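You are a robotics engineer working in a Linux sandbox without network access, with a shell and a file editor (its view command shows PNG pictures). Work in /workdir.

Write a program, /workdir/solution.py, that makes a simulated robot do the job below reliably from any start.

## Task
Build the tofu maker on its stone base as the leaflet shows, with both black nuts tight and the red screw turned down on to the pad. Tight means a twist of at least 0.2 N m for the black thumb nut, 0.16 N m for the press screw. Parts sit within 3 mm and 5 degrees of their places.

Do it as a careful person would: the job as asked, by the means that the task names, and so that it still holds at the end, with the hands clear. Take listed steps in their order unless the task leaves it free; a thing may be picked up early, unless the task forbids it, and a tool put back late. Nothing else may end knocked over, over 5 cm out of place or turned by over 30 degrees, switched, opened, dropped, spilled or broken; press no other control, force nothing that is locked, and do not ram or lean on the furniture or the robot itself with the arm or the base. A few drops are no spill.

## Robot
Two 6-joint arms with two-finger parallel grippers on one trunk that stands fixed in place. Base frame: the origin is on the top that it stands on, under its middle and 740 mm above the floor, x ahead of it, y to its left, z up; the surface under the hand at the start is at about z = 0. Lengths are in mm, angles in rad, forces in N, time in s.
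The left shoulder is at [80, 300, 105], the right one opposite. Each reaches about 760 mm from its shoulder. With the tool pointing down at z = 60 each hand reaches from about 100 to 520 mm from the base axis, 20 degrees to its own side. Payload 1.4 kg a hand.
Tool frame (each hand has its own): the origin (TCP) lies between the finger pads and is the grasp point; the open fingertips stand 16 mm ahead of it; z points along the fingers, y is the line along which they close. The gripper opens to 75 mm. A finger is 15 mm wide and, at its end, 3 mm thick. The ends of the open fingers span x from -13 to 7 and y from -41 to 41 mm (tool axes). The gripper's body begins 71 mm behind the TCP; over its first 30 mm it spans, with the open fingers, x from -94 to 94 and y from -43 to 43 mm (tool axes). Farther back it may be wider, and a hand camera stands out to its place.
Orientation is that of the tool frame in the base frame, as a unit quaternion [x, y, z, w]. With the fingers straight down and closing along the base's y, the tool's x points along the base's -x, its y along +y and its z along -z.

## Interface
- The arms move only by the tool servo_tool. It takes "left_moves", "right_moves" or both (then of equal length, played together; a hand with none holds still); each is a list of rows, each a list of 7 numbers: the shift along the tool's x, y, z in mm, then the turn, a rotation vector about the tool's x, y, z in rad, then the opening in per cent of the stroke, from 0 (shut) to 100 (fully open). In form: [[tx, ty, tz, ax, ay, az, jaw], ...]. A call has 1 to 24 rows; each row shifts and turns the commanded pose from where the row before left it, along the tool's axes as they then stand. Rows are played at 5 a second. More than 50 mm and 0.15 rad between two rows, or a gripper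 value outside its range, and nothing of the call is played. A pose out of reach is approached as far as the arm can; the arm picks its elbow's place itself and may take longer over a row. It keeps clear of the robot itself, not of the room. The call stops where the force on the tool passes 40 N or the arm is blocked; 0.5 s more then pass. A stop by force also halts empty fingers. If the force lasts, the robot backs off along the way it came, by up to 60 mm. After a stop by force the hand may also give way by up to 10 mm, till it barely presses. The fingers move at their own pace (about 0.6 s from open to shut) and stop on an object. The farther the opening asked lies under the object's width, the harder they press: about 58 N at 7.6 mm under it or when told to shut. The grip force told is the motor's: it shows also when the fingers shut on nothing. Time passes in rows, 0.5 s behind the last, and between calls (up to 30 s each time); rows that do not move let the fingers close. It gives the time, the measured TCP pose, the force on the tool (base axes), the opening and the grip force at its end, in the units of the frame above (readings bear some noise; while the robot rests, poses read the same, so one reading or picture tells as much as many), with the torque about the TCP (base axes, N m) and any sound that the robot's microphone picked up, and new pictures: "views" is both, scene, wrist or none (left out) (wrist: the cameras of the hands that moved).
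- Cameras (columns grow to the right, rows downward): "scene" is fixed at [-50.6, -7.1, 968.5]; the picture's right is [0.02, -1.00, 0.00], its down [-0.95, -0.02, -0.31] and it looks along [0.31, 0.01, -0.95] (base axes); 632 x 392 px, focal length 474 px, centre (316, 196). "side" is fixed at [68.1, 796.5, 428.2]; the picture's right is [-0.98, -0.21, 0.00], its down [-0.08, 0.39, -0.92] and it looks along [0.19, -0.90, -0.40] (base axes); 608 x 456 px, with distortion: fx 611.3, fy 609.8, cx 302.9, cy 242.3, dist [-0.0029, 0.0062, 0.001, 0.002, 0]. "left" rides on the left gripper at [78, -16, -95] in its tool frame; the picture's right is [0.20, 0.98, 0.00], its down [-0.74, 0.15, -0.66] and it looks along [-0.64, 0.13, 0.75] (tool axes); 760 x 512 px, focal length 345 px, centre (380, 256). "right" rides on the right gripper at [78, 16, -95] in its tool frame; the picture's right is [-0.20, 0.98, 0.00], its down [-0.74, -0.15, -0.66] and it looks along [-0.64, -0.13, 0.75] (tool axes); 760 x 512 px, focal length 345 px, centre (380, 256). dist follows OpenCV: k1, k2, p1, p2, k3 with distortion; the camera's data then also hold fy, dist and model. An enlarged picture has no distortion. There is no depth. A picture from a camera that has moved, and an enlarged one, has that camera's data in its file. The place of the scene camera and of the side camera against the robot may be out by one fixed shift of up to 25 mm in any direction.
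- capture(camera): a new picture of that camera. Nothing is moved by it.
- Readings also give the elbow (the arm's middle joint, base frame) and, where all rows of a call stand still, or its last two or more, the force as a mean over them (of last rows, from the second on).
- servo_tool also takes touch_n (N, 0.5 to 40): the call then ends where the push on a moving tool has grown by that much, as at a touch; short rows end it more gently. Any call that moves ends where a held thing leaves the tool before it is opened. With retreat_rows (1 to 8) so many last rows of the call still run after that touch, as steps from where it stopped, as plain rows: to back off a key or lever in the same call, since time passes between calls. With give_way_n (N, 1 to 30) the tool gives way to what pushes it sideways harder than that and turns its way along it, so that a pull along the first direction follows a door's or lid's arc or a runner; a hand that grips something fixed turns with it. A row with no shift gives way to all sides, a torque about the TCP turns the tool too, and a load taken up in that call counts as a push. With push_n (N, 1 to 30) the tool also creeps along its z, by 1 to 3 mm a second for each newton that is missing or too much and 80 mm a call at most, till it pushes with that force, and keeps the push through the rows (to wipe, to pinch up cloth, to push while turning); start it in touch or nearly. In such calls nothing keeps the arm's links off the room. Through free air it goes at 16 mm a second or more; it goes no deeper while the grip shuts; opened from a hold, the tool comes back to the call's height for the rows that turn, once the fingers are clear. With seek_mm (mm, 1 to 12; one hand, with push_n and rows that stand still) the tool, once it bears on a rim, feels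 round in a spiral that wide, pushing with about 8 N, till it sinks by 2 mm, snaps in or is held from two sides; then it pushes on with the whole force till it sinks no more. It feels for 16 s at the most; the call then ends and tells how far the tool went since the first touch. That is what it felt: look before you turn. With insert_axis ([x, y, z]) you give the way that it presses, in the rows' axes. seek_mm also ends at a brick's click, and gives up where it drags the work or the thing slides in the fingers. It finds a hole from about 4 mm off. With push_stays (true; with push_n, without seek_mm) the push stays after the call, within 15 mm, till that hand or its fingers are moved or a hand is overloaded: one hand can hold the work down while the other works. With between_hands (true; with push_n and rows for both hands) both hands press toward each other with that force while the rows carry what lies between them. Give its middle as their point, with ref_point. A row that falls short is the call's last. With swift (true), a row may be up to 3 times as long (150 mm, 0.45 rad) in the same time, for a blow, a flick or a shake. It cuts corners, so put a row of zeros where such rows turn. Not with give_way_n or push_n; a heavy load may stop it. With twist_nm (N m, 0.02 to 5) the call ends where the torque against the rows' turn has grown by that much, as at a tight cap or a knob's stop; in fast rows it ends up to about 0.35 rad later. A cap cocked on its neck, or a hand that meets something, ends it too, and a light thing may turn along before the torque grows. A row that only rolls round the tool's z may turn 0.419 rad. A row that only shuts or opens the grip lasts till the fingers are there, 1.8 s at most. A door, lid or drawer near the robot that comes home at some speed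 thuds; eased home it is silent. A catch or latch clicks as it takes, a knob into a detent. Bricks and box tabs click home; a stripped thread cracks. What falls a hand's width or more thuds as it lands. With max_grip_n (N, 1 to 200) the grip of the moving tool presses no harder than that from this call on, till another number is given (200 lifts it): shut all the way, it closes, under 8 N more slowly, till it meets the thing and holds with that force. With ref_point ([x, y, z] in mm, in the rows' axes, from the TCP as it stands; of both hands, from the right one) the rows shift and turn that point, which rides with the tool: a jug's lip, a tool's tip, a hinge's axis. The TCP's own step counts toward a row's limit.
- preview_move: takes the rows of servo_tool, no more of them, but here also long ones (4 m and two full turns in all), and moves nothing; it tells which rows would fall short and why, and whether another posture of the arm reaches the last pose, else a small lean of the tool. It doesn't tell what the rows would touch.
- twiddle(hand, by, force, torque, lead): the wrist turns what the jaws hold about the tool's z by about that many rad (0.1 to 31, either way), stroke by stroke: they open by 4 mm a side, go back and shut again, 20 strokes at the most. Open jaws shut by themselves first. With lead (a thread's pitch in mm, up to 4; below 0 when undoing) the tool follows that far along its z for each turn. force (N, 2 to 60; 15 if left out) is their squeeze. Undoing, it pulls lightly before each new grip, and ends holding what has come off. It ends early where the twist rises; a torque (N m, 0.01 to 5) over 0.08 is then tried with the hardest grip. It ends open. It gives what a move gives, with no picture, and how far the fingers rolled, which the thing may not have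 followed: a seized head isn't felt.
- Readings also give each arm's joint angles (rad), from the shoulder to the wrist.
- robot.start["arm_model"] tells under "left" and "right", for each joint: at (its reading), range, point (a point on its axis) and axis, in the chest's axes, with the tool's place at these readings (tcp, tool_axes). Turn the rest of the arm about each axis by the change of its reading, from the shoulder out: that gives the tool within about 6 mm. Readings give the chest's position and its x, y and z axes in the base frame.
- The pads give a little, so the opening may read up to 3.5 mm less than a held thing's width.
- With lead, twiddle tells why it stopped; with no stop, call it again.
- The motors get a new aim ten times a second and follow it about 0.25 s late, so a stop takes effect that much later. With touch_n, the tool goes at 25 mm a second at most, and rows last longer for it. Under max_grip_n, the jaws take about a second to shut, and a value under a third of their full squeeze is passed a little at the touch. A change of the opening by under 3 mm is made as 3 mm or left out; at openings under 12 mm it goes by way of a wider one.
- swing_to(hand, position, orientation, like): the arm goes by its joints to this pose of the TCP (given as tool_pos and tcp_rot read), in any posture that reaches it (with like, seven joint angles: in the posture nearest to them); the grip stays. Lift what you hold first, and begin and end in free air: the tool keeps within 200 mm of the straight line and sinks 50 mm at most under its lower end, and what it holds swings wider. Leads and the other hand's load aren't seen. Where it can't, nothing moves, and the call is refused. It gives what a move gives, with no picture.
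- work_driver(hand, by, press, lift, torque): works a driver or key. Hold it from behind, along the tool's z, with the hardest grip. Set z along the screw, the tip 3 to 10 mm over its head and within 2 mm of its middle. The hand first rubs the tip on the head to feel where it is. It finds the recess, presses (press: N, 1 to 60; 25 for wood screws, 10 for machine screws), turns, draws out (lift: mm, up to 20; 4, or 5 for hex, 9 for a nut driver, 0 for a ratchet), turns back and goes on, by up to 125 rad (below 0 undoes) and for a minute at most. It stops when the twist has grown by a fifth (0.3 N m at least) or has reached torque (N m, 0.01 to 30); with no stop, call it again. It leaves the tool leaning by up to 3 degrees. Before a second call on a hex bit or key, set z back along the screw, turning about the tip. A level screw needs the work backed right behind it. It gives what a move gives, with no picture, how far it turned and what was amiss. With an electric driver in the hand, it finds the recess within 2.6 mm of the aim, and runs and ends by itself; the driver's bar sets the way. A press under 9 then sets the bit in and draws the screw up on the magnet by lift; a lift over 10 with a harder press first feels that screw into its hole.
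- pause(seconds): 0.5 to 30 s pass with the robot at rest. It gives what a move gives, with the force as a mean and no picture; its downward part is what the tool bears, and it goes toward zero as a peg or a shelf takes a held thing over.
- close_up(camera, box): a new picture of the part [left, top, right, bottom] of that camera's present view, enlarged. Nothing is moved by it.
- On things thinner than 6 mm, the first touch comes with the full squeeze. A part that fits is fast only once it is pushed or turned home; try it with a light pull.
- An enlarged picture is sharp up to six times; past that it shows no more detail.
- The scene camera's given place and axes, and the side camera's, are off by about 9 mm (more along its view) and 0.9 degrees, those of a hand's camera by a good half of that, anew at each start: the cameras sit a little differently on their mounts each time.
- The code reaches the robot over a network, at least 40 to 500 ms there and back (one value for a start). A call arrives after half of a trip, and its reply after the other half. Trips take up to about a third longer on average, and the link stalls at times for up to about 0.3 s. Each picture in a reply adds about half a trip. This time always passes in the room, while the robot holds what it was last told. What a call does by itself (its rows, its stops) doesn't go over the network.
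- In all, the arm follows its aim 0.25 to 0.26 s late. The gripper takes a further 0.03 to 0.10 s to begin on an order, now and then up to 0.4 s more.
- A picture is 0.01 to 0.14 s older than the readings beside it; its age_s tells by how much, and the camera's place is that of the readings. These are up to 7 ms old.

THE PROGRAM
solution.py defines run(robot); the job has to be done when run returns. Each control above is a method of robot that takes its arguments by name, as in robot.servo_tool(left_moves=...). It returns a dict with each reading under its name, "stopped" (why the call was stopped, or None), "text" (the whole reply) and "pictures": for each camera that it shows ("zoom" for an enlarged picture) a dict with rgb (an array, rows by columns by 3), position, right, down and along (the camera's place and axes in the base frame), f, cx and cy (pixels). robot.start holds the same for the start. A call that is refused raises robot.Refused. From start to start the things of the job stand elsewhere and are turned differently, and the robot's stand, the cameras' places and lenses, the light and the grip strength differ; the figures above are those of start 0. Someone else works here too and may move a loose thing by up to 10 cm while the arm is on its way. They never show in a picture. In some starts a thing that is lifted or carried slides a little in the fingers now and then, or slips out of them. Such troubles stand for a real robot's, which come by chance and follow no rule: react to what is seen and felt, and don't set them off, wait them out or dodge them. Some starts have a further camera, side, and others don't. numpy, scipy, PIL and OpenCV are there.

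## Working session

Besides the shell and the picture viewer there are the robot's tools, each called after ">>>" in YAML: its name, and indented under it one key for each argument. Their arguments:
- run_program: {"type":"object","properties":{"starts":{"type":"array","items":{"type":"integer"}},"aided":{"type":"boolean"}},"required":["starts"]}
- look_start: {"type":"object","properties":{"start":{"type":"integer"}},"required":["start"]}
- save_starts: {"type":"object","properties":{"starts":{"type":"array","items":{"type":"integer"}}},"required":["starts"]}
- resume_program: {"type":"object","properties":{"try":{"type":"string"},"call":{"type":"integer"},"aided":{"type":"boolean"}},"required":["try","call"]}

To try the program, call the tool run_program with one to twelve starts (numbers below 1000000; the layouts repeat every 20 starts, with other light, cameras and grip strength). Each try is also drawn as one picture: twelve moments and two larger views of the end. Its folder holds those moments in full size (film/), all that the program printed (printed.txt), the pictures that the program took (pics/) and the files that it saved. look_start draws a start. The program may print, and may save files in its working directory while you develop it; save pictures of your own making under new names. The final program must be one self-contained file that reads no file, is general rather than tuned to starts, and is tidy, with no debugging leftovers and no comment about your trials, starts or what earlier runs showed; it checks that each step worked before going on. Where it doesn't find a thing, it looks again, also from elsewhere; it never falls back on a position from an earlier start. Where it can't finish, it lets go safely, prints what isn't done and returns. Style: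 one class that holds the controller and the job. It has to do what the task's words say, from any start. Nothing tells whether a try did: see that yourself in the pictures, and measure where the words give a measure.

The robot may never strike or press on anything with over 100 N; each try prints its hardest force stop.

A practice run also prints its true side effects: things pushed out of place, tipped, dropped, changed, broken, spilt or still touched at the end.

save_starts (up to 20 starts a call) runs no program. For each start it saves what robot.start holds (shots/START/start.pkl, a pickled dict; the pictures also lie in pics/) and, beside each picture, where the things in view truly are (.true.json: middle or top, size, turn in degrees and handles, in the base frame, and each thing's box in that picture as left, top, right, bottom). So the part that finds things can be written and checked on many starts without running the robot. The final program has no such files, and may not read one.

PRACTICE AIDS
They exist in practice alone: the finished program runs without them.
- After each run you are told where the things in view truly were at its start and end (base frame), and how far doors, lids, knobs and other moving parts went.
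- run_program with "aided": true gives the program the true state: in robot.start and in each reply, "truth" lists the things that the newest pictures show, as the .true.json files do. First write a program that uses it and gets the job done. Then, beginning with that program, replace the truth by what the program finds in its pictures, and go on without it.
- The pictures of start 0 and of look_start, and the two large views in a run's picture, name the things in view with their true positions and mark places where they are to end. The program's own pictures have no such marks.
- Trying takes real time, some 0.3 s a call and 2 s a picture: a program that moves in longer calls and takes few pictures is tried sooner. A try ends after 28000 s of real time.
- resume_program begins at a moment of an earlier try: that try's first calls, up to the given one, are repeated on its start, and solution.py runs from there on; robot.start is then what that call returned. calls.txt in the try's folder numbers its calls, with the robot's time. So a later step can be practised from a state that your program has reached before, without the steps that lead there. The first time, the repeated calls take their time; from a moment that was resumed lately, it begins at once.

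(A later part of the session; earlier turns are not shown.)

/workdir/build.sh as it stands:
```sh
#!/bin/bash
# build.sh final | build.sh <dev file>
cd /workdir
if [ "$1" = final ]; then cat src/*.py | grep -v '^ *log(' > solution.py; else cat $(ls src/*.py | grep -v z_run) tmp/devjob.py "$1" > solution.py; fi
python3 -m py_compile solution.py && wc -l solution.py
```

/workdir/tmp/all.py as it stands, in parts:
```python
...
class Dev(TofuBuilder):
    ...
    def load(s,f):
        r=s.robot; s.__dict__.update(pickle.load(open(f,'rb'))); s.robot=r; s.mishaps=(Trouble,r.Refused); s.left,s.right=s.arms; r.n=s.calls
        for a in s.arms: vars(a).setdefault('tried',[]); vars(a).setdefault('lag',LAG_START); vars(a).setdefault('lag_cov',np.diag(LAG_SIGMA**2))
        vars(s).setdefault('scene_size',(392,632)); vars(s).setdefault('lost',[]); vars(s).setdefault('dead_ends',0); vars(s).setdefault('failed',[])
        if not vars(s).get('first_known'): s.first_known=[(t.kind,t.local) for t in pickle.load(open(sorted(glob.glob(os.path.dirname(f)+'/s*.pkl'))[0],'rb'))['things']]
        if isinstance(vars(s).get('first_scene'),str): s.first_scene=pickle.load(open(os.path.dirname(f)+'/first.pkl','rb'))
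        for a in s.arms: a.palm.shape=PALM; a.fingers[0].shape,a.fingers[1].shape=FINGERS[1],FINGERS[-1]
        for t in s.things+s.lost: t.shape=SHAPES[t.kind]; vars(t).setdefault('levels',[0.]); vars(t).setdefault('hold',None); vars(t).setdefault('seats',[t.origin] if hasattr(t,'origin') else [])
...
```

>>> run_program:
  starts: [316,317,318,319,320,321,322,323,324,325,326,327]

```text
start 316: the program ran to its end; ended at 1520 s after 557 calls; force stops 0; side effects: none; picture: runs/048_start316/film.png
truly, at the start (base frame, mm): tofu maker base middle [330.0, 128.0, 88.0], turned -92.0 degrees; drain plate middle [254.0, -85.0, 6.0], turned -79.0 degrees; long mould wall middle [250.0, -268.0, 40.0], turned -6.0 degrees; short mould wall middle [259.0, -181.0, 40.0], turned -6.0 degrees; long mould wall middle [246.0, -312.0, 40.0], turned -6.0 degrees; short mould wall middle [255.0, -225.0, 40.0], turned -6.0 degrees; pressing board middle [173.0, 159.0, 20.0], turned -94.0 degrees; pressure pad middle [160.0, -11.0, 8.0], turned -64.0 degrees; cross beam middle [434.0, 147.0, 10.0], turned -89.0 degrees; black thumb nut middle [411.0, -47.0, 8.0], turned -78.0 degrees; black thumb nut middle [368.0, -145.0, 8.0], turned -110.0 degrees; press screw middle [172.0, 280.0, 41.0], turned -82.0 degrees; drying rack middle [253.0, -247.0, 10.0], turned -6.0 degrees; green leaf glass middle [305.0, 460.0, 38.0], turned -90.0 degrees; screw stand middle [172.0, 280.0, 16.0], turned -82.0 degrees; amber tea flask middle [210.0, 460.0, 33.0], turned -90.0 degrees
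truly, at the end (base frame, mm): tofu maker base middle [330.0, 128.0, 88.0], turned -92.0 degrees; drain plate middle [331.0, 128.0, 38.0], turned 88.0 degrees; long mould wall middle [293.0, 129.0, 62.0], turned 88.0 degrees; short mould wall middle [331.0, 188.0, 62.0], turned 178.0 degrees; long mould wall middle [367.0, 126.0, 62.0], turned 88.0 degrees; short mould wall middle [328.0, 66.0, 62.0], turned 178.0 degrees; pressing board middle [330.0, 128.0, 100.0], turned 88.0 degrees; pressure pad middle [330.0, 129.0, 120.0], turned -77.0 degrees; cross beam middle [330.0, 129.0, 152.0], turned 88.0 degrees; black thumb nut middle [334.0, 236.0, 170.0], turned -73.0 degrees; black thumb nut middle [368.0, -145.0, 8.0], turned -110.0 degrees; press screw middle [172.0, 280.0, 41.0], turned -82.0 degrees; green leaf glass middle [305.0, 460.0, 38.0], turned -90.0 degrees; amber tea flask middle [210.0, 460.0, 33.0], turned -90.0 degrees; drying rack middle [253.0, -247.0, 10.0], turned -6.0 degrees; screw stand middle [172.0, 280.0, 16.0], turned -82.0 degrees
the board slipped out of the left hand; trying again
the board slipped out of the left hand; trying again
the beam is not seen where it was; trying again
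the left arm was stopped: out of reach; trying again
the left arm was stopped: out of reach; trying again
the left arm was stopped: stopped in row 11 (left hand): the arm was blocked; the commanded pose is now the measured one; trying again
the left arm was stopped: out of reach; trying again
a pose is out of the left arm's reach; trying again
the left arm finds no clear way; trying again
a pose is out of the left arm's reach; trying again
Not done (the left arm finds no clear way): screw, nut.
the left arm finds no clear way; trying again

start 317: the program ran to its end; ended at 1662 s after 601 calls; force stops 0; side effects: none; picture: runs/048_start317/film.png
truly, at the start (base frame, mm): tofu maker base middle [338.0, 130.0, 88.0], turned -91.0 degrees; drain plate middle [200.0, -86.0, 6.0], turned -78.0 degrees; long mould wall middle [321.0, -268.0, 40.0], turned -13.0 degrees; short mould wall middle [341.0, -183.0, 40.0], turned -13.0 degrees; long mould wall middle [311.0, -311.0, 40.0], turned -13.0 degrees; short mould wall middle [331.0, -226.0, 40.0], turned -13.0 degrees; pressing board middle [184.0, 161.0, 20.0], turned -96.0 degrees; pressure pad middle [165.0, 20.0, 8.0], turned -95.0 degrees; cross beam middle [465.0, 55.0, 10.0], turned -93.0 degrees; black thumb nut middle [302.0, -85.0, 8.0], turned -89.0 degrees; black thumb nut middle [404.0, -39.0, 8.0], turned -61.0 degrees; press screw middle [237.0, 314.0, 41.0], turned -108.0 degrees; drying rack middle [326.0, -247.0, 10.0], turned -13.0 degrees; screw stand middle [237.0, 314.0, 16.0], turned -108.0 degrees; green leaf glass middle [305.0, 460.0, 38.0], turned -90.0 degrees; amber tea flask middle [210.0, 460.0, 33.0], turned -90.0 degrees
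truly, at the end (base frame, mm): tofu maker base middle [338.0, 130.0, 88.0], turned -91.0 degrees; long mould wall middle [300.0, 130.0, 62.0], turned 89.0 degrees; short mould wall middle [338.0, 190.0, 62.0], turned 179.0 degrees; long mould wall middle [374.0, 129.0, 62.0], turned 89.0 degrees; short mould wall middle [336.0, 68.0, 62.0], turned 179.0 degrees; pressing board middle [338.0, 130.0, 100.0], turned -91.0 degrees; pressure pad middle [337.0, 129.0, 120.0], turned -57.0 degrees; cross beam middle [338.0, 130.0, 152.0], turned -91.0 degrees; black thumb nut middle [336.0, 22.0, 170.0], turned -45.0 degrees; black thumb nut middle [340.0, 238.0, 170.0], turned -81.0 degrees; press screw middle [338.0, 130.0, 163.0], turned -47.0 degrees; green leaf glass middle [305.0, 460.0, 38.0], turned -90.0 degrees; screw stand middle [236.0, 313.0, 16.0], turned -108.0 degrees; amber tea flask middle [210.0, 460.0, 33.0], turned -90.0 degrees; drying rack middle [326.0, -247.0, 10.0], turned -13.0 degrees; pale upper shelf middle [270.0, 552.0, 7.0], turned 0.0 degrees
the pad is not seen where it was; trying again
The tofu maker is built.

start 318: the program ran to its end; ended at 1439 s after 601 calls; force stops 0; side effects: none; picture: runs/048_start318/film.png
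truly, at the start (base frame, mm): tofu maker base middle [335.0, 137.0, 88.0], turned -91.0 degrees; drain plate middle [286.0, -68.0, 6.0], turned -72.0 degrees; long mould wall middle [269.0, -262.0, 40.0], turned 0.0 degrees; short mould wall middle [268.0, -174.0, 40.0], turned 0.0 degrees; long mould wall middle [269.0, -306.0, 40.0], turned 0.0 degrees; short mould wall middle [269.0, -218.0, 40.0], turned 0.0 degrees; pressing board middle [204.0, 150.0, 20.0], turned -81.0 degrees; pressure pad middle [207.0, -31.0, 8.0], turned -117.0 degrees; cross beam middle [440.0, 139.0, 10.0], turned -92.0 degrees; black thumb nut middle [367.0, -40.0, 8.0], turned -104.0 degrees; black thumb nut middle [388.0, -98.0, 8.0], turned -100.0 degrees; press screw middle [390.0, 350.0, 41.0], turned -60.0 degrees; screw stand middle [390.0, 350.0, 16.0], turned -60.0 degrees; drying rack middle [269.0, -240.0, 10.0], turned 0.0 degrees; green leaf glass middle [305.0, 460.0, 38.0], turned -90.0 degrees; amber tea flask middle [210.0, 460.0, 33.0], turned -90.0 degrees
truly, at the end (base frame, mm): tofu maker base middle [335.0, 137.0, 88.0], turned -91.0 degrees; drain plate middle [335.0, 137.0, 38.0], turned -91.0 degrees; long mould wall middle [298.0, 137.0, 62.0], turned -90.0 degrees; short mould wall middle [336.0, 197.0, 62.0], turned 179.0 degrees; long mould wall middle [372.0, 136.0, 62.0], turned -91.0 degrees; short mould wall middle [335.0, 75.0, 62.0], turned 179.0 degrees; pressing board middle [335.0, 137.0, 100.0], turned -91.0 degrees; pressure pad middle [336.0, 137.0, 120.0], turned -141.0 degrees; cross beam middle [335.0, 137.0, 152.0], turned -91.0 degrees; black thumb nut middle [336.0, 245.0, 170.0], turned -97.0 degrees; black thumb nut middle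 [334.0, 29.0, 170.0], turned -64.0 degrees; press screw middle [335.0, 137.0, 163.0], turned -45.0 degrees; green leaf glass middle [305.0, 460.0, 38.0], turned -90.0 degrees; screw stand middle [389.0, 349.0, 16.0], turned -60.0 degrees; amber tea flask middle [210.0, 460.0, 33.0], turned -90.0 degrees; drying rack middle [269.0, -240.0, 10.0], turned 0.0 degrees
The tofu maker is built.

start 319: the program ran to its end; ended at 24 s after 16 calls; force stops 0; side effects: none; picture: runs/048_start319/film.png
truly, at the start (base frame, mm): tofu maker base middle [614.0, 283.0, 88.0], turned -179.0 degrees; drain plate middle [418.0, 320.0, 6.0], turned -180.0 degrees; long mould wall middle [237.0, 298.0, 40.0], turned -99.0 degrees; short mould wall middle [324.0, 284.0, 40.0], turned -99.0 degrees; long mould wall middle [193.0, 305.0, 40.0], turned -99.0 degrees; short mould wall middle [280.0, 291.0, 40.0], turned -99.0 degrees; pressing board middle [606.0, 430.0, 20.0], turned -177.0 degrees; pressure pad middle [418.0, 397.0, 8.0], turned 163.0 degrees; cross beam middle [518.0, 181.0, 10.0], turned -178.0 degrees; black thumb nut middle [456.0, 121.0, 8.0], turned -163.0 degrees; black thumb nut middle [452.0, 252.0, 8.0], turned -164.0 degrees; press screw middle [789.0, 267.0, 41.0], turned 180.0 degrees; drying rack middle [259.0, 294.0, 10.0], turned -99.0 degrees; tofu maker leaflet middle [477.0, -15.0, 133.0], turned 178.0 degrees; screw stand middle [789.0, 267.0, 16.0], turned 180.0 degrees
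truly, at the end (base frame, mm): tofu maker base middle [614.0, 283.0, 88.0], turned -179.0 degrees; drain plate middle [418.0, 320.0, 6.0], turned -180.0 degrees; long mould wall middle [237.0, 298.0, 40.0], turned -99.0 degrees; short mould wall middle [324.0, 284.0, 40.0], turned -99.0 degrees; long mould wall middle [193.0, 305.0, 40.0], turned -99.0 degrees; short mould wall middle [280.0, 291.0, 40.0], turned -99.0 degrees; pressing board middle [606.0, 430.0, 20.0], turned -177.0 degrees; pressure pad middle [418.0, 397.0, 8.0], turned 163.0 degrees; cross beam middle [518.0, 181.0, 10.0], turned -178.0 degrees; black thumb nut middle [456.0, 121.0, 8.0], turned -163.0 degrees; black thumb nut middle [452.0, 252.0, 8.0], turned -164.0 degrees; press screw middle [789.0, 267.0, 41.0], turned 180.0 degrees; drying rack middle [259.0, 294.0, 10.0], turned -99.0 degrees; tofu maker leaflet middle [477.0, -15.0, 133.0], turned 178.0 degrees
the base stands beyond the hands' reach; trying again
the base stands beyond the hands' reach; trying again
Not done (the base stands beyond the hands' reach): long wall, long wall, short wall, screw, beam, board, plate, short wall, pad, nut, nut.

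start 320: the program ran to its end; ended at 1747 s after 648 calls; force stops 0; side effects: none; picture: runs/048_start320/film.png
truly, at the start (base frame, mm): tofu maker base middle [345.0, 143.0, 88.0], turned -88.0 degrees; drain plate middle [265.0, -114.0, 6.0], turned -78.0 degrees; long mould wall middle [397.0, -263.0, 40.0], turned -8.0 degrees; short mould wall middle [409.0, -176.0, 40.0], turned -8.0 degrees; long mould wall middle [391.0, -306.0, 40.0], turned -8.0 degrees; short mould wall middle [403.0, -219.0, 40.0], turned -8.0 degrees; pressing board middle [181.0, 194.0, 20.0], turned -127.0 degrees; pressure pad middle [187.0, -120.0, 8.0], turned -113.0 degrees; cross beam middle [461.0, 176.0, 10.0], turned -91.0 degrees; black thumb nut middle [340.0, -32.0, 8.0], turned -119.0 degrees; black thumb nut middle [424.0, -75.0, 8.0], turned -83.0 degrees; press screw middle [293.0, 334.0, 41.0], turned -129.0 degrees; drying rack middle [400.0, -241.0, 10.0], turned -8.0 degrees; screw stand middle [293.0, 334.0, 16.0], turned -129.0 degrees; green leaf glass middle [305.0, 460.0, 38.0], turned -90.0 degrees; amber tea flask middle [210.0, 460.0, 33.0], turned -90.0 degrees
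truly, at the end (base frame, mm): tofu maker base middle [345.0, 143.0, 88.0], turned -88.0 degrees; drain plate middle [344.0, 142.0, 38.0], turned -88.0 degrees; long mould wall middle [307.0, 141.0, 62.0], turned 92.0 degrees; short mould wall middle [342.0, 203.0, 62.0], turned -179.0 degrees; long mould wall middle [381.0, 143.0, 62.0], turned 91.0 degrees; short mould wall middle [346.0, 82.0, 62.0], turned -179.0 degrees; pressing board middle [345.0, 143.0, 100.0], turned -88.0 degrees; pressure pad middle [344.0, 143.0, 120.0], turned -125.0 degrees; cross beam middle [345.0, 143.0, 152.0], turned -89.0 degrees; black thumb nut middle [342.0, 251.0, 170.0], turned 46.0 degrees; black thumb nut middle [348.0, 35.0, 170.0], turned -53.0 degrees; press screw middle [345.0, 143.0, 163.0], turned -43.0 degrees; screw stand middle [292.0, 334.0, 16.0], turned -129.0 degrees; green leaf glass middle [305.0, 460.0, 38.0], turned -90.0 degrees; amber tea flask middle [210.0, 460.0, 33.0], turned -90.0 degrees; drying rack middle [400.0, -241.0, 10.0], turned -8.0 degrees
The tofu maker is built.

start 321: the program ran to its end; ended at 1561 s after 641 calls; force stops 0; side effects: none; picture: runs/048_start321/film.png
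truly, at the start (base frame, mm): tofu maker base middle [331.0, 126.0, 88.0], turned -90.0 degrees; drain plate middle [260.0, -80.0, 6.0], turned -102.0 degrees; long mould wall middle [324.0, -277.0, 40.0], turned -2.0 degrees; short mould wall middle [327.0, -189.0, 40.0], turned -2.0 degrees; long mould wall middle [323.0, -321.0, 40.0], turned -2.0 degrees; short mould wall middle [325.0, -233.0, 40.0], turned -2.0 degrees; pressing board middle [185.0, 210.0, 20.0], turned -74.0 degrees; pressure pad middle [181.0, -17.0, 8.0], turned -82.0 degrees; cross beam middle [449.0, 133.0, 10.0], turned -89.0 degrees; black thumb nut middle [405.0, -52.0, 8.0], turned -109.0 degrees; black thumb nut middle [456.0, -91.0, 8.0], turned -97.0 degrees; press screw middle [365.0, 339.0, 41.0], turned -98.0 degrees; screw stand middle [365.0, 339.0, 16.0], turned -98.0 degrees; drying rack middle [325.0, -255.0, 10.0], turned -2.0 degrees; green leaf glass middle [305.0, 460.0, 38.0], turned -90.0 degrees; amber tea flask middle [210.0, 460.0, 33.0], turned -90.0 degrees
truly, at the end (base frame, mm): tofu maker base middle [331.0, 126.0, 88.0], turned -90.0 degrees; drain plate middle [331.0, 126.0, 38.0], turned -90.0 degrees; long mould wall middle [294.0, 127.0, 62.0], turned 90.0 degrees; short mould wall middle [331.0, 187.0, 62.0], turned 179.0 degrees; long mould wall middle [368.0, 126.0, 62.0], turned 90.0 degrees; short mould wall middle [332.0, 66.0, 62.0], turned 179.0 degrees; pressing board middle [331.0, 128.0, 100.0], turned -90.0 degrees; pressure pad middle [330.0, 128.0, 120.0], turned -104.0 degrees; cross beam middle [330.0, 126.0, 152.0], turned 90.0 degrees; black thumb nut middle [332.0, 234.0, 170.0], turned -89.0 degrees; black thumb nut middle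 [330.0, 18.0, 170.0], turned -80.0 degrees; press screw middle [330.0, 126.0, 163.0], turned -48.0 degrees; green leaf glass middle [305.0, 460.0, 38.0], turned -90.0 degrees; screw stand middle [365.0, 337.0, 16.0], turned -98.0 degrees; amber tea flask middle [210.0, 460.0, 33.0], turned -90.0 degrees; drying rack middle [325.0, -255.0, 10.0], turned -2.0 degrees
the beam is not seen where it was; trying again
The tofu maker is built.

start 322: the program ran to its end; ended at 1837 s after 677 calls; force stops 0; side effects: none; picture: runs/048_start322/film.png
truly, at the start (base frame, mm): tofu maker base middle [334.0, 134.0, 88.0], turned -97.0 degrees; drain plate middle [248.0, -87.0, 6.0], turned -92.0 degrees; long mould wall middle [237.0, -268.0, 40.0], turned -7.0 degrees; short mould wall middle [249.0, -181.0, 40.0], turned -7.0 degrees; long mould wall middle [232.0, -311.0, 40.0], turned -7.0 degrees; short mould wall middle [243.0, -224.0, 40.0], turned -7.0 degrees; pressing board middle [161.0, 127.0, 20.0], turned -105.0 degrees; pressure pad middle [147.0, -17.0, 8.0], turned -107.0 degrees; cross beam middle [447.0, 130.0, 10.0], turned -90.0 degrees; black thumb nut middle [425.0, -68.0, 8.0], turned -66.0 degrees; black thumb nut middle [312.0, -48.0, 8.0], turned -81.0 degrees; press screw middle [354.0, 335.0, 41.0], turned -100.0 degrees; screw stand middle [354.0, 335.0, 16.0], turned -100.0 degrees; drying rack middle [240.0, -246.0, 10.0], turned -7.0 degrees; green leaf glass middle [305.0, 460.0, 38.0], turned -90.0 degrees; amber tea flask middle [210.0, 460.0, 33.0], turned -90.0 degrees
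truly, at the end (base frame, mm): tofu maker base middle [334.0, 134.0, 88.0], turned -97.0 degrees; drain plate middle [334.0, 135.0, 38.0], turned -97.0 degrees; long mould wall middle [298.0, 140.0, 62.0], turned 83.0 degrees; short mould wall middle [342.0, 195.0, 62.0], turned 172.0 degrees; long mould wall middle [371.0, 130.0, 62.0], turned -97.0 degrees; short mould wall middle [327.0, 75.0, 62.0], turned 172.0 degrees; pressing board middle [335.0, 134.0, 100.0], turned 83.0 degrees; pressure pad middle [334.0, 134.0, 120.0], turned -77.0 degrees; cross beam middle [334.0, 134.0, 152.0], turned -97.0 degrees; black thumb nut middle [321.0, 27.0, 170.0], turned -74.0 degrees; black thumb nut middle [348.0, 242.0, 170.0], turned -59.0 degrees; press screw middle [334.0, 134.0, 163.0], turned -56.0 degrees; green leaf glass middle [305.0, 460.0, 38.0], turned -90.0 degrees; screw stand middle [353.0, 336.0, 16.0], turned -100.0 degrees; amber tea flask middle [210.0, 460.0, 33.0], turned -90.0 degrees; drying rack middle [240.0, -246.0, 10.0], turned -8.0 degrees
the pad is not seen where it was; trying again
The tofu maker is built.

start 323: the program ran to its end; ended at 1581 s after 595 calls; force stops 0; side effects: none; picture: runs/048_start323/film.png
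truly, at the start (base frame, mm): tofu maker base middle [333.0, 131.0, 88.0], turned -97.0 degrees; drain plate middle [301.0, -75.0, 6.0], turned -85.0 degrees; long mould wall middle [254.0, -268.0, 40.0], turned -15.0 degrees; short mould wall middle [277.0, -183.0, 40.0], turned -15.0 degrees; long mould wall middle [242.0, -310.0, 40.0], turned -15.0 degrees; short mould wall middle [265.0, -226.0, 40.0], turned -15.0 degrees; pressing board middle [178.0, 110.0, 20.0], turned -113.0 degrees; pressure pad middle [210.0, -69.0, 8.0], turned -61.0 degrees; cross beam middle [457.0, 112.0, 10.0], turned -94.0 degrees; black thumb nut middle [437.0, -67.0, 8.0], turned -83.0 degrees; black thumb nut middle [374.0, -72.0, 8.0], turned -103.0 degrees; press screw middle [292.0, 353.0, 41.0], turned -67.0 degrees; screw stand middle [292.0, 353.0, 16.0], turned -67.0 degrees; drying rack middle [259.0, -247.0, 10.0], turned -15.0 degrees; green leaf glass middle [305.0, 460.0, 38.0], turned -90.0 degrees; amber tea flask middle [210.0, 460.0, 33.0], turned -90.0 degrees
truly, at the end (base frame, mm): tofu maker base middle [333.0, 131.0, 88.0], turned -97.0 degrees; drain plate middle [333.0, 131.0, 38.0], turned -97.0 degrees; long mould wall middle [296.0, 136.0, 62.0], turned 83.0 degrees; short mould wall middle [340.0, 192.0, 62.0], turned -7.0 degrees; long mould wall middle [369.0, 127.0, 62.0], turned -97.0 degrees; short mould wall middle [325.0, 71.0, 62.0], turned 173.0 degrees; pressing board middle [333.0, 132.0, 100.0], turned -97.0 degrees; pressure pad middle [333.0, 133.0, 120.0], turned 6.0 degrees; cross beam middle [333.0, 130.0, 152.0], turned -98.0 degrees; black thumb nut middle [319.0, 24.0, 170.0], turned 12.0 degrees; black thumb nut middle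 [347.0, 238.0, 170.0], turned -44.0 degrees; press screw middle [333.0, 130.0, 163.0], turned -96.0 degrees; screw stand middle [292.0, 352.0, 16.0], turned -67.0 degrees; green leaf glass middle [305.0, 460.0, 38.0], turned -90.0 degrees; amber tea flask middle [210.0, 460.0, 33.0], turned -90.0 degrees; drying rack middle [259.0, -247.0, 10.0], turned -15.0 degrees
the long wall slipped out of the right hand; trying again
the left arm was stopped: out of reach; trying again
The tofu maker is built.

start 324: the program ran to its end; ended at 1478 s after 631 calls; force stops 0; side effects: none; picture: runs/048_start324/film.png
truly, at the start (base frame, mm): tofu maker base middle [341.0, 132.0, 88.0], turned -89.0 degrees; drain plate middle [271.0, -80.0, 6.0], turned -90.0 degrees; long mould wall middle [234.0, -258.0, 40.0], turned 0.0 degrees; short mould wall middle [234.0, -170.0, 40.0], turned 0.0 degrees; long mould wall middle [234.0, -302.0, 40.0], turned 0.0 degrees; short mould wall middle [234.0, -214.0, 40.0], turned 0.0 degrees; pressing board middle [169.0, 125.0, 20.0], turned -80.0 degrees; pressure pad middle [180.0, -81.0, 8.0], turned -117.0 degrees; cross beam middle [447.0, 130.0, 10.0], turned -90.0 degrees; black thumb nut middle [427.0, -30.0, 8.0], turned -98.0 degrees; black thumb nut middle [422.0, -100.0, 8.0], turned -70.0 degrees; press screw middle [176.0, 264.0, 41.0], turned -110.0 degrees; green leaf glass middle [305.0, 460.0, 38.0], turned -90.0 degrees; drying rack middle [234.0, -236.0, 10.0], turned 0.0 degrees; screw stand middle [176.0, 264.0, 16.0], turned -110.0 degrees; amber tea flask middle [210.0, 460.0, 33.0], turned -90.0 degrees
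truly, at the end (base frame, mm): tofu maker base middle [341.0, 132.0, 88.0], turned -89.0 degrees; drain plate middle [341.0, 132.0, 38.0], turned -89.0 degrees; long mould wall middle [304.0, 131.0, 62.0], turned 91.0 degrees; short mould wall middle [339.0, 192.0, 62.0], turned -179.0 degrees; long mould wall middle [378.0, 132.0, 62.0], turned 91.0 degrees; short mould wall middle [341.0, 70.0, 62.0], turned -179.0 degrees; pressing board middle [342.0, 131.0, 100.0], turned -89.0 degrees; pressure pad middle [341.0, 131.0, 120.0], turned -131.0 degrees; cross beam middle [341.0, 131.0, 152.0], turned -89.0 degrees; black thumb nut middle [339.0, 240.0, 170.0], turned 25.0 degrees; black thumb nut middle [343.0, 24.0, 170.0], turned -55.0 degrees; press screw middle [341.0, 131.0, 163.0], turned -107.0 degrees; green leaf glass middle [305.0, 460.0, 38.0], turned -90.0 degrees; amber tea flask middle [210.0, 460.0, 33.0], turned -90.0 degrees; screw stand middle [175.0, 261.0, 16.0], turned -110.0 degrees; drying rack middle [234.0, -236.0, 10.0], turned 0.0 degrees
The tofu maker is built.

start 325: the program ran to its end; ended at 1476 s after 592 calls; force stops 0; side effects: none; picture: runs/048_start325/film.png
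truly, at the start (base frame, mm): tofu maker base middle [329.0, 131.0, 88.0], turned -95.0 degrees; drain plate middle [216.0, -99.0, 6.0], turned -104.0 degrees; long mould wall middle [395.0, -271.0, 40.0], turned 4.0 degrees; short mould wall middle [390.0, -183.0, 40.0], turned 4.0 degrees; long mould wall middle [398.0, -315.0, 40.0], turned 4.0 degrees; short mould wall middle [393.0, -227.0, 40.0], turned 4.0 degrees; pressing board middle [164.0, 146.0, 20.0], turned -62.0 degrees; pressure pad middle [133.0, -47.0, 8.0], turned -73.0 degrees; cross beam middle [452.0, 125.0, 10.0], turned -91.0 degrees; black thumb nut middle [414.0, -57.0, 8.0], turned -60.0 degrees; black thumb nut middle [332.0, -41.0, 8.0], turned -61.0 degrees; press screw middle [223.0, 342.0, 41.0], turned -123.0 degrees; drying rack middle [394.0, -249.0, 10.0], turned 4.0 degrees; screw stand middle [223.0, 342.0, 16.0], turned -123.0 degrees; green leaf glass middle [305.0, 460.0, 38.0], turned -90.0 degrees; amber tea flask middle [210.0, 460.0, 33.0], turned -90.0 degrees
truly, at the end (base frame, mm): tofu maker base middle [329.0, 131.0, 88.0], turned -95.0 degrees; drain plate middle [328.0, 131.0, 38.0], turned -95.0 degrees; long mould wall middle [291.0, 134.0, 62.0], turned 85.0 degrees; short mould wall middle [333.0, 192.0, 62.0], turned 174.0 degrees; long mould wall middle [365.0, 127.0, 62.0], turned 85.0 degrees; short mould wall middle [323.0, 70.0, 62.0], turned 174.0 degrees; pressing board middle [328.0, 132.0, 100.0], turned -94.0 degrees; pressure pad middle [327.0, 132.0, 120.0], turned -66.0 degrees; cross beam middle [328.0, 132.0, 152.0], turned -95.0 degrees; black thumb nut middle [320.0, 23.0, 170.0], turned -57.0 degrees; black thumb nut middle [337.0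, 239.0, 170.0], turned 8.0 degrees; press screw middle [328.0, 132.0, 163.0], turned -167.0 degrees; green leaf glass middle [305.0, 460.0, 38.0], turned -90.0 degrees; screw stand middle [222.0, 342.0, 16.0], turned -123.0 degrees; amber tea flask middle [210.0, 460.0, 33.0], turned -90.0 degrees; drying rack middle [394.0, -249.0, 10.0], turned 4.0 degrees
The tofu maker is built.

start 326: the program ran to its end; ended at 1528 s after 588 calls; force stops 0; side effects: none; picture: runs/048_start326/film.png
truly, at the start (base frame, mm): tofu maker base middle [339.0, 141.0, 88.0], turned -94.0 degrees; drain plate middle [293.0, -84.0, 6.0], turned -87.0 degrees; long mould wall middle [243.0, -269.0, 40.0], turned -13.0 degrees; short mould wall middle [262.0, -183.0, 40.0], turned -13.0 degrees; long mould wall middle [233.0, -312.0, 40.0], turned -13.0 degrees; short mould wall middle [253.0, -226.0, 40.0], turned -13.0 degrees; pressing board middle [191.0, 89.0, 20.0], turned -114.0 degrees; pressure pad middle [172.0, -58.0, 8.0], turned -62.0 degrees; cross beam middle [460.0, 119.0, 10.0], turned -88.0 degrees; black thumb nut middle [377.0, -52.0, 8.0], turned -106.0 degrees; black thumb nut middle [430.0, -124.0, 8.0], turned -107.0 degrees; press screw middle [176.0, 263.0, 41.0], turned -60.0 degrees; drying rack middle [248.0, -247.0, 10.0], turned -13.0 degrees; green leaf glass middle [305.0, 460.0, 38.0], turned -90.0 degrees; screw stand middle [176.0, 263.0, 16.0], turned -60.0 degrees; amber tea flask middle [210.0, 460.0, 33.0], turned -90.0 degrees
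truly, at the end (base frame, mm): tofu maker base middle [339.0, 141.0, 88.0], turned -94.0 degrees; drain plate middle [340.0, 141.0, 38.0], turned 86.0 degrees; long mould wall middle [303.0, 144.0, 62.0], turned -94.0 degrees; short mould wall middle [344.0, 202.0, 62.0], turned 176.0 degrees; long mould wall middle [377.0, 138.0, 62.0], turned 86.0 degrees; short mould wall middle [336.0, 81.0, 62.0], turned 176.0 degrees; pressing board middle [339.0, 141.0, 100.0], turned 86.0 degrees; pressure pad middle [339.0, 141.0, 120.0], turned -2.0 degrees; cross beam middle [339.0, 140.0, 152.0], turned -94.0 degrees; black thumb nut middle [347.0, 249.0, 170.0], turned -95.0 degrees; black thumb nut middle [332.0, 33.0, 170.0], turned -67.0 degrees; press screw middle [339.0, 140.0, 163.0], turned -47.0 degrees; green leaf glass middle [305.0, 460.0, 38.0], turned -90.0 degrees; amber tea flask middle [210.0, 460.0, 33.0], turned -90.0 degrees; drying rack middle [248.0, -247.0, 10.0], turned -13.0 degrees; screw stand middle [176.0, 260.0, 16.0], turned -60.0 degrees
The tofu maker is built.

start 327: the program ran to its end; ended at 1674 s after 646 calls; force stops 0; side effects: none; picture: runs/048_start327/film.png
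truly, at the start (base frame, mm): tofu maker base middle [332.0, 128.0, 88.0], turned -93.0 degrees; drain plate middle [212.0, -36.0, 6.0], turned -87.0 degrees; long mould wall middle [333.0, -264.0, 40.0], turned 14.0 degrees; short mould wall middle [312.0, -179.0, 40.0], turned 14.0 degrees; long mould wall middle [344.0, -307.0, 40.0], turned 14.0 degrees; short mould wall middle [323.0, -222.0, 40.0], turned 14.0 degrees; pressing board middle [180.0, 185.0, 20.0], turned -84.0 degrees; pressure pad middle [118.0, 33.0, 8.0], turned -74.0 degrees; cross beam middle [444.0, 194.0, 10.0], turned -94.0 degrees; black thumb nut middle [451.0, -52.0, 8.0], turned -78.0 degrees; black thumb nut middle [339.0, -42.0, 8.0], turned -101.0 degrees; press screw middle [362.0, 341.0, 41.0], turned -102.0 degrees; screw stand middle [362.0, 341.0, 16.0], turned -102.0 degrees; drying rack middle [328.0, -243.0, 10.0], turned 14.0 degrees; green leaf glass middle [305.0, 460.0, 38.0], turned -90.0 degrees; tofu maker leaflet middle [595.0, -125.0, 133.0], turned -89.0 degrees
truly, at the end (base frame, mm): tofu maker base middle [332.0, 128.0, 88.0], turned -93.0 degrees; drain plate middle [331.0, 128.0, 38.0], turned -92.0 degrees; long mould wall middle [294.0, 130.0, 62.0], turned 87.0 degrees; short mould wall middle [333.0, 188.0, 62.0], turned 177.0 degrees; long mould wall middle [367.0, 126.0, 62.0], turned -93.0 degrees; short mould wall middle [328.0, 67.0, 62.0], turned 177.0 degrees; pressing board middle [331.0, 127.0, 100.0], turned 87.0 degrees; pressure pad middle [331.0, 126.0, 120.0], turned -17.0 degrees; cross beam middle [331.0, 128.0, 152.0], turned -93.0 degrees; black thumb nut middle [327.0, 20.0, 170.0], turned -86.0 degrees; black thumb nut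 middle [337.0, 235.0, 170.0], turned -36.0 degrees; press screw middle [331.0, 128.0, 163.0], turned -47.0 degrees; green leaf glass middle [305.0, 460.0, 38.0], turned -90.0 degrees; screw stand middle [362.0, 341.0, 16.0], turned -102.0 degrees; amber tea flask middle [210.0, 460.0, 33.0], turned -90.0 degrees; drying rack middle [328.0, -243.0, 10.0], turned 14.0 degrees
the long wall slipped out of the right hand; trying again
the long wall slipped out of the left hand; trying again
The tofu maker is built.
```

View /workdir/runs/048_start316/film.png

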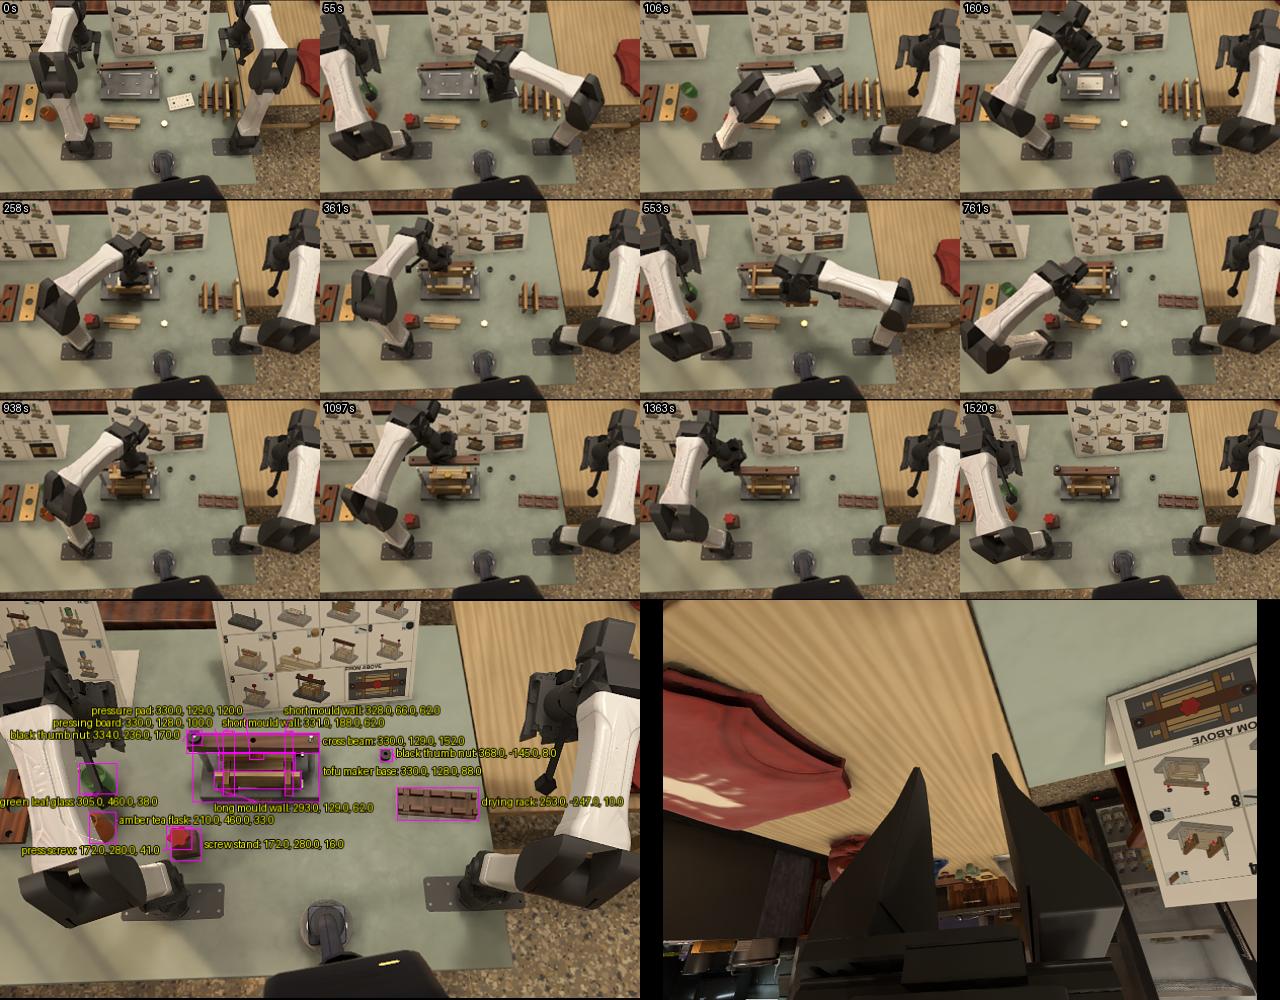

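```bash
cd /workdir/runs/048_start316 && ls | head; wc -l calls.txt; tail -50 calls.txt | cut -c1-260; ls pics | tail -20
```

```text
calls.txt
film
film.png
pics
printed.txt
solution.py
557 calls.txt
508 1400.6 s servo_tool
509 1405.4 s servo_tool
510 1412.4 s servo_tool
511 1417.2 s servo_tool
512 1421.2 s servo_tool
513 1423.0 s servo_tool
514 1424.4 s servo_tool
515 1426.3 s servo_tool
516 1427.9 s servo_tool
517 1429.5 s servo_tool
518 1431.0 s servo_tool
519 1432.5 s servo_tool
520 1434.1 s servo_tool
521 1435.6 s servo_tool
522 1437.2 s servo_tool
523 1438.7 s servo_tool
524 1440.3 s servo_tool
525 1441.8 s servo_tool
526 1443.3 s servo_tool
527 1444.9 s servo_tool
528 1446.4 s servo_tool
529 1448.0 s servo_tool
530 1449.6 s servo_tool
531 1450.9 s servo_tool
532 1452.5 s servo_tool
533 1453.9 s servo_tool
534 1455.5 s servo_tool
535 1456.8 s servo_tool
536 1458.4 s servo_tool
537 1459.8 s servo_tool
538 1461.2 s servo_tool
539 1462.9 s servo_tool
540 1464.9 s servo_tool
541 1466.2 s servo_tool
542 1468.6 s servo_tool
543 1474.4 s servo_tool
544 1475.5 s servo_tool
545 1477.9 s servo_tool
546 1480.6 s servo_tool
547 1484.3 s servo_tool
548 1487.3 s servo_tool
549 1491.9 s servo_tool
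550 1494.9 s servo_tool
551 1499.5 s servo_tool
552 1504.0 s servo_tool
553 1505.3 s servo_tool
554 1509.5 s servo_tool
555 1511.8 s servo_tool
556 1514.0 s servo_tool
557 1520.1 s servo_tool
543_left.json
543_left.png
551_left.json
551_left.png
558_left.json
558_left.png
566_left.json
566_left.png
573_left.json
573_left.png
602_left.json
602_left.png
604_left.json
604_left.png
607_left.json
607_left.png
610_left.json
610_left.png
613_left.json
613_left.png
```

```bash
cd /workdir/runs/048_start316 && ls pics/*.png | tail -12; ls film; cat pics/613_left.json; for f in 602 604 607 610 613; do python3 -c "
import json;d=json.load(open('pics/${f}_left.json'));print($f,{k:d[k] for k in d if k in('position','along','right','t')})"; done; cat /workdir/tmp/mont.py; sed -n 140,246p /workdir/src/e_arm.py
```

```text
pics/528_left.png
pics/536_left.png
pics/543_left.png
pics/551_left.png
pics/558_left.png
pics/566_left.png
pics/573_left.png
pics/602_left.png
pics/604_left.png
pics/607_left.png
pics/610_left.png
pics/613_left.png
00_0s.png
01_55s.png
02_106s.png
03_160s.png
04_258s.png
05_361s.png
06_553s.png
07_761s.png
08_938s.png
09_1097s.png
10_1363s.png
11_1520s.png
{"position": [417.4, -38.8, 104.7], "right": [0.9211, -0.3777, -0.094], "down": [0.0478, -0.1299, 0.9904], "along": [-0.3863, -0.9168, -0.1016], "f": 345.0, "cx": 380.0, "cy": 256.0, "age_s": 0.044}602 {'position': [199.7, 282.6, 293.2], 'right': [0.2753, 0.9558, -0.1029], 'along': [0.8547, -0.2924, -0.429]}
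604 {'position': [297.7, -46.4, 267.1], 'right': [0.7811, 0.6026, -0.1635], 'along': [0.6038, -0.7958, -0.0481]}
607 {'position': [268.6, -70.7, 245.4], 'right': [0.6022, 0.7757, -0.1891], 'along': [0.7657, -0.6282, -0.1382]}
610 {'position': [348.3, -36.1, 148.6], 'right': [0.98, 0.1464, -0.1353], 'along': [0.0973, -0.9437, -0.3162]}
613 {'position': [417.4, -38.8, 104.7], 'right': [0.9211, -0.3777, -0.094], 'along': [-0.3863, -0.9168, -0.1016]}
import cv2, numpy as np, sys
def mont(files, cols, out, scale=1.0):
    ims=[cv2.imread(f) if isinstance(f,str) else f for f in files]
    ims=[cv2.resize(i,None,fx=scale,fy=scale,interpolation=cv2.INTER_AREA if scale<1 else cv2.INTER_CUBIC) for i in ims]
    h=max(i.shape[0] for i in ims); w=max(i.shape[1] for i in ims)
    rows=(len(ims)+cols-1)//cols
    M=np.zeros((rows*h,cols*w,3),np.uint8)
    for k,i in enumerate(ims):
        M[k//cols*h:k//cols*h+i.shape[0],k%cols*w:k%cols*w+i.shape[1]]=i
    cv2.imwrite(out,M)
if __name__=="__main__":
    mont(sys.argv[4:],int(sys.argv[2]),sys.argv[1],float(sys.argv[3]))


def angles_for(arm, goal, near=None, margin=1.5 * DEG):
    """The readings at which the tool is truly at the goal, or None if that is out of the joints' range."""
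    if near is None:
        offset = goal[:3, 3] - arm.linkage.point[0]
        bearing = np.arctan2(offset[1], offset[0])
        twist = wrap(np.arctan2(-goal[1, 0], -goal[0, 0]) - bearing)
        senses = np.sign(arm.linkage.axis[[0, 5], 2])
        near = np.array([bearing * senses[0], 0.4, 1.5, 1.0, np.pi / 2, twist * senses[1]])
    angles = solve_joints(arm.linkage, inverse(arm.foot) @ goal @ inverse(nudged(np.eye(4), arm.error[TOOL])), near)
    if angles is None:
        return None
    angles = angles - error_terms(arm, angles - arm.error[OFFSET], np.zeros(6)) @ arm.error
    return angles if joint_room(arm, angles) > margin else None


def joint_room(arm, angles):
    return min((angles - arm.linkage.range[:, 0]).min(), (arm.linkage.range[:, 1] - angles).min())


def path_through(arm, poses, near):
    """The readings for each of a row of poses, or None if one is out of reach."""
    path = [near]
    for goal in poses:
        path.append(angles_for(arm, goal, path[-1]))
        if path[-1] is None:
            return None


def straight(start, goal, step=15.0, angle=0.1):
    """Poses along the straight way to the goal, at most a step and an angle apart."""
    way = gap(start, goal)
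    count = int(max(np.linalg.norm(way[:3]) / step, np.linalg.norm(way[3:]) / angle)) + 1
    shares = np.arange(1, count + 1) / count
    return [pose(start[:3, 3] + way[:3] * s, turn(way[3:] * s) @ start[:3, :3]) for s in shares]


def nearest_on(poses, place):
    """The pose along a row of poses that is nearest to a given one."""
    fine = poses[:1] + [step for a, b in zip(poses, poses[1:]) for step in straight(a, b, 0.5, 0.004)]
    return min(fine, key=lambda step: np.linalg.norm(gap(step, place) * (1, 1, 1, 200, 200, 200)))


def paced(arm, path, pace):
    """The path at one entry a row: pace mm a row at the most, easing in and out."""
    poses = [forward(arm.linkage, angles)[0] for angles in path]
    steps = np.array([gap(a, b) for a, b in zip(poses, poses[1:])])
    rows = np.maximum(np.linalg.norm(steps[:, :3], axis=1) / pace, np.linalg.norm(steps[:, 3:], axis=1) / 0.12)
    run = np.r_[0, np.cumsum(rows + 1e-6)]
    rates = np.ones(int(np.ceil(run[-1])) + (2 if run[-1] > 1.5 else 0))
    if len(rates) > 3:
        rates[0], rates[-2:] = 0.45, (0.6, 0.25)
    marks = np.cumsum(rates) / rates.sum() * run[-1]
    return np.column_stack([np.interp(marks, run, column) for column in np.asarray(path).T])


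def strain(arm, point, force):
    """How far the joints' aims must lie beyond the joints for the hand to press with a force (N) at a point."""
    _, points, axes = forward(arm.linkage, arm.angles)
    return dot(cross(point - points, force), axes) / STIFFNESS


def lag_terms(arm, angles, way):
    """The matrix that turns an arm's lag terms into how far the aims lie beyond the joints."""
    shifts = np.linalg.lstsq(jacobian(*forward(arm.linkage, angles)), np.eye(6, 3), rcond=1e-5)[0]
    return np.hstack([np.diag(way), np.eye(6), np.clip(shifts, -DEG, DEG)])


def slack_aim(arm, angles):
    """The aims that leave the joints at these readings with no strain."""
    return angles + lag_terms(arm, angles, np.zeros(6)) @ arm.lag


def learn_lag(arm, before, aim, last_step):
    """Learns from where the joints came to rest in free air, and from those that stuck under more than their band."""
    moved = (np.abs(arm.angles - before) > 0.4 * DEG) & (np.abs(last_step) > 0.05 * DEG)
    pull = aim - slack_aim(arm, arm.angles)
    told = moved | (np.abs(pull) > 1.6 * arm.lag[BAND])
    terms = lag_terms(arm, arm.angles, np.where(moved, np.sign(last_step), 1.6 * np.sign(pull)))[told]
    surprise = (aim - arm.angles)[told] - terms @ arm.lag
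    cov = arm.lag_cov + np.diag(LAG_DRIFT ** 2) * min(0.1 + np.abs(arm.angles - before).max(), 1)
    gain = cov @ terms.T @ np.linalg.inv(terms @ cov @ terms.T + np.diag((DEG ** 2 + surprise ** 2) / 16))
    arm.lag, arm.lag_cov = arm.lag + gain @ surprise, cov - gain @ terms @ cov


def present_aim(arm):
    """The joint aims of the commanded pose."""
    aim = solve_joints(arm.linkage, arm.command, arm.angles)
    return arm.angles if aim is None else aim


def aims_for(arm, path):
    """The joint aims that make the joints follow the path in spite of friction and backlash."""
    band = arm.lag[BAND]
    lag = np.clip(present_aim(arm) - slack_aim(arm, arm.angles), -2 * band, 2 * band)
    before, way, aims = arm.angles + arm.error[BACKLASH] * arm.way, arm.way.copy(), []
    for angles in path:
        step = angles - before
        moving = np.abs(step) > 0.02 * DEG
        way = np.where(moving, np.sign(step), way)
        firm = np.clip(0.7 + np.abs(angles - arm.angles) / (2 * DEG), 0, 1) * band
        lag = np.where(moving, way * np.where(firm < band, np.maximum(lag * way, firm), firm), lag)
        before = np.where(moving, angles, before)
        aims.append(slack_aim(arm, angles) - arm.error[BACKLASH] * way + lag)
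    return aims
```

```bash
cd /workdir && cat tmp/full.py && ./build.sh tmp/full.py
```

```text
def run(robot):
    s=Dev(robot)
    try: s.build()
    except Exception as e: traceback.print_exc(file=LOG[0]); print('CRASH',s.robot.n,repr(e))
    log('END',s.robot.n,s.robot.last['t'],time.process_time())
2632 solution.py
```

>>> run_program:
  starts: [316,323]
  aided: true

```text
start 316: the program ran to its end; ended at 938 s after 369 calls; force stops 0; side effects: none; picture: runs/049_start316/film.png
truly, at the start (base frame, mm): tofu maker base middle [330.0, 128.0, 88.0], turned -92.0 degrees; drain plate middle [254.0, -85.0, 6.0], turned -79.0 degrees; long mould wall middle [250.0, -268.0, 40.0], turned -6.0 degrees; short mould wall middle [259.0, -181.0, 40.0], turned -6.0 degrees; long mould wall middle [246.0, -312.0, 40.0], turned -6.0 degrees; short mould wall middle [255.0, -225.0, 40.0], turned -6.0 degrees; pressing board middle [173.0, 159.0, 20.0], turned -94.0 degrees; pressure pad middle [160.0, -11.0, 8.0], turned -64.0 degrees; cross beam middle [434.0, 147.0, 10.0], turned -89.0 degrees; black thumb nut middle [411.0, -47.0, 8.0], turned -78.0 degrees; black thumb nut middle [368.0, -145.0, 8.0], turned -110.0 degrees; press screw middle [172.0, 280.0, 41.0], turned -82.0 degrees; drying rack middle [253.0, -247.0, 10.0], turned -6.0 degrees; green leaf glass middle [305.0, 460.0, 38.0], turned -90.0 degrees; screw stand middle [172.0, 280.0, 16.0], turned -82.0 degrees; amber tea flask middle [210.0, 460.0, 33.0], turned -90.0 degrees
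truly, at the end (base frame, mm): tofu maker base middle [330.0, 128.0, 88.0], turned -92.0 degrees; drain plate middle [330.0, 128.0, 38.0], turned 88.0 degrees; long mould wall middle [293.0, 130.0, 62.0], turned 88.0 degrees; short mould wall middle [332.0, 189.0, 62.0], turned 178.0 degrees; long mould wall middle [367.0, 127.0, 62.0], turned 88.0 degrees; short mould wall middle [329.0, 68.0, 62.0], turned 178.0 degrees; pressing board middle [330.0, 128.0, 100.0], turned -92.0 degrees; pressure pad middle [329.0, 129.0, 120.0], turned -78.0 degrees; cross beam middle [455.0, 137.0, 15.0], turned -93.0 degrees; black thumb nut middle [411.0, -47.0, 8.0], turned -78.0 degrees; black thumb nut middle [368.0, -145.0, 8.0], turned -110.0 degrees; press screw middle [172.0, 280.0, 41.0], turned -82.0 degrees; green leaf glass middle [305.0, 460.0, 38.0], turned -90.0 degrees; amber tea flask middle [210.0, 460.0, 33.0], turned -90.0 degrees; drying rack middle [253.0, -247.0, 10.0], turned -6.0 degrees; screw stand middle [172.0, 280.0, 16.0], turned -82.0 degrees
the beam slipped out of the left hand; trying again
no hand can get at the beam; trying again
no hand can get at the beam; trying again
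no hand can get at the beam; trying again
no hand can get at the beam; trying again
no hand can get at the beam; trying again
no hand can get at the beam; trying again
Not done (no hand can get at the beam): screw, nut, nut, beam.

start 323: the program ran to its end; ended at 1684 s after 657 calls; force stops 0; side effects: none; picture: runs/049_start323/film.png
truly, at the start (base frame, mm): tofu maker base middle [333.0, 131.0, 88.0], turned -97.0 degrees; drain plate middle [301.0, -75.0, 6.0], turned -85.0 degrees; long mould wall middle [254.0, -268.0, 40.0], turned -15.0 degrees; short mould wall middle [277.0, -183.0, 40.0], turned -15.0 degrees; long mould wall middle [242.0, -310.0, 40.0], turned -15.0 degrees; short mould wall middle [265.0, -226.0, 40.0], turned -15.0 degrees; pressing board middle [178.0, 110.0, 20.0], turned -113.0 degrees; pressure pad middle [210.0, -69.0, 8.0], turned -61.0 degrees; cross beam middle [457.0, 112.0, 10.0], turned -94.0 degrees; black thumb nut middle [437.0, -67.0, 8.0], turned -83.0 degrees; black thumb nut middle [374.0, -72.0, 8.0], turned -103.0 degrees; press screw middle [292.0, 353.0, 41.0], turned -67.0 degrees; screw stand middle [292.0, 353.0, 16.0], turned -67.0 degrees; drying rack middle [259.0, -247.0, 10.0], turned -15.0 degrees; green leaf glass middle [305.0, 460.0, 38.0], turned -90.0 degrees; amber tea flask middle [210.0, 460.0, 33.0], turned -90.0 degrees
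truly, at the end (base frame, mm): tofu maker base middle [333.0, 131.0, 88.0], turned -97.0 degrees; drain plate middle [332.0, 131.0, 38.0], turned -97.0 degrees; long mould wall middle [295.0, 135.0, 62.0], turned 83.0 degrees; short mould wall middle [339.0, 191.0, 62.0], turned -7.0 degrees; long mould wall middle [369.0, 126.0, 62.0], turned 83.0 degrees; short mould wall middle [324.0, 70.0, 62.0], turned 173.0 degrees; pressing board middle [333.0, 131.0, 100.0], turned -97.0 degrees; pressure pad middle [333.0, 132.0, 120.0], turned -46.0 degrees; cross beam middle [333.0, 131.0, 152.0], turned -98.0 degrees; black thumb nut middle [319.0, 24.0, 170.0], turned -71.0 degrees; black thumb nut middle [347.0, 238.0, 170.0], turned -44.0 degrees; press screw middle [333.0, 131.0, 163.0], turned -106.0 degrees; screw stand middle [291.0, 353.0, 16.0], turned -67.0 degrees; green leaf glass middle [305.0, 460.0, 38.0], turned -90.0 degrees; amber tea flask middle [210.0, 460.0, 33.0], turned -90.0 degrees; drying rack middle [259.0, -247.0, 10.0], turned -15.0 degrees
the pad slipped out of the left hand; trying again
the pad is not seen where it was; trying again
The tofu maker is built.
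```

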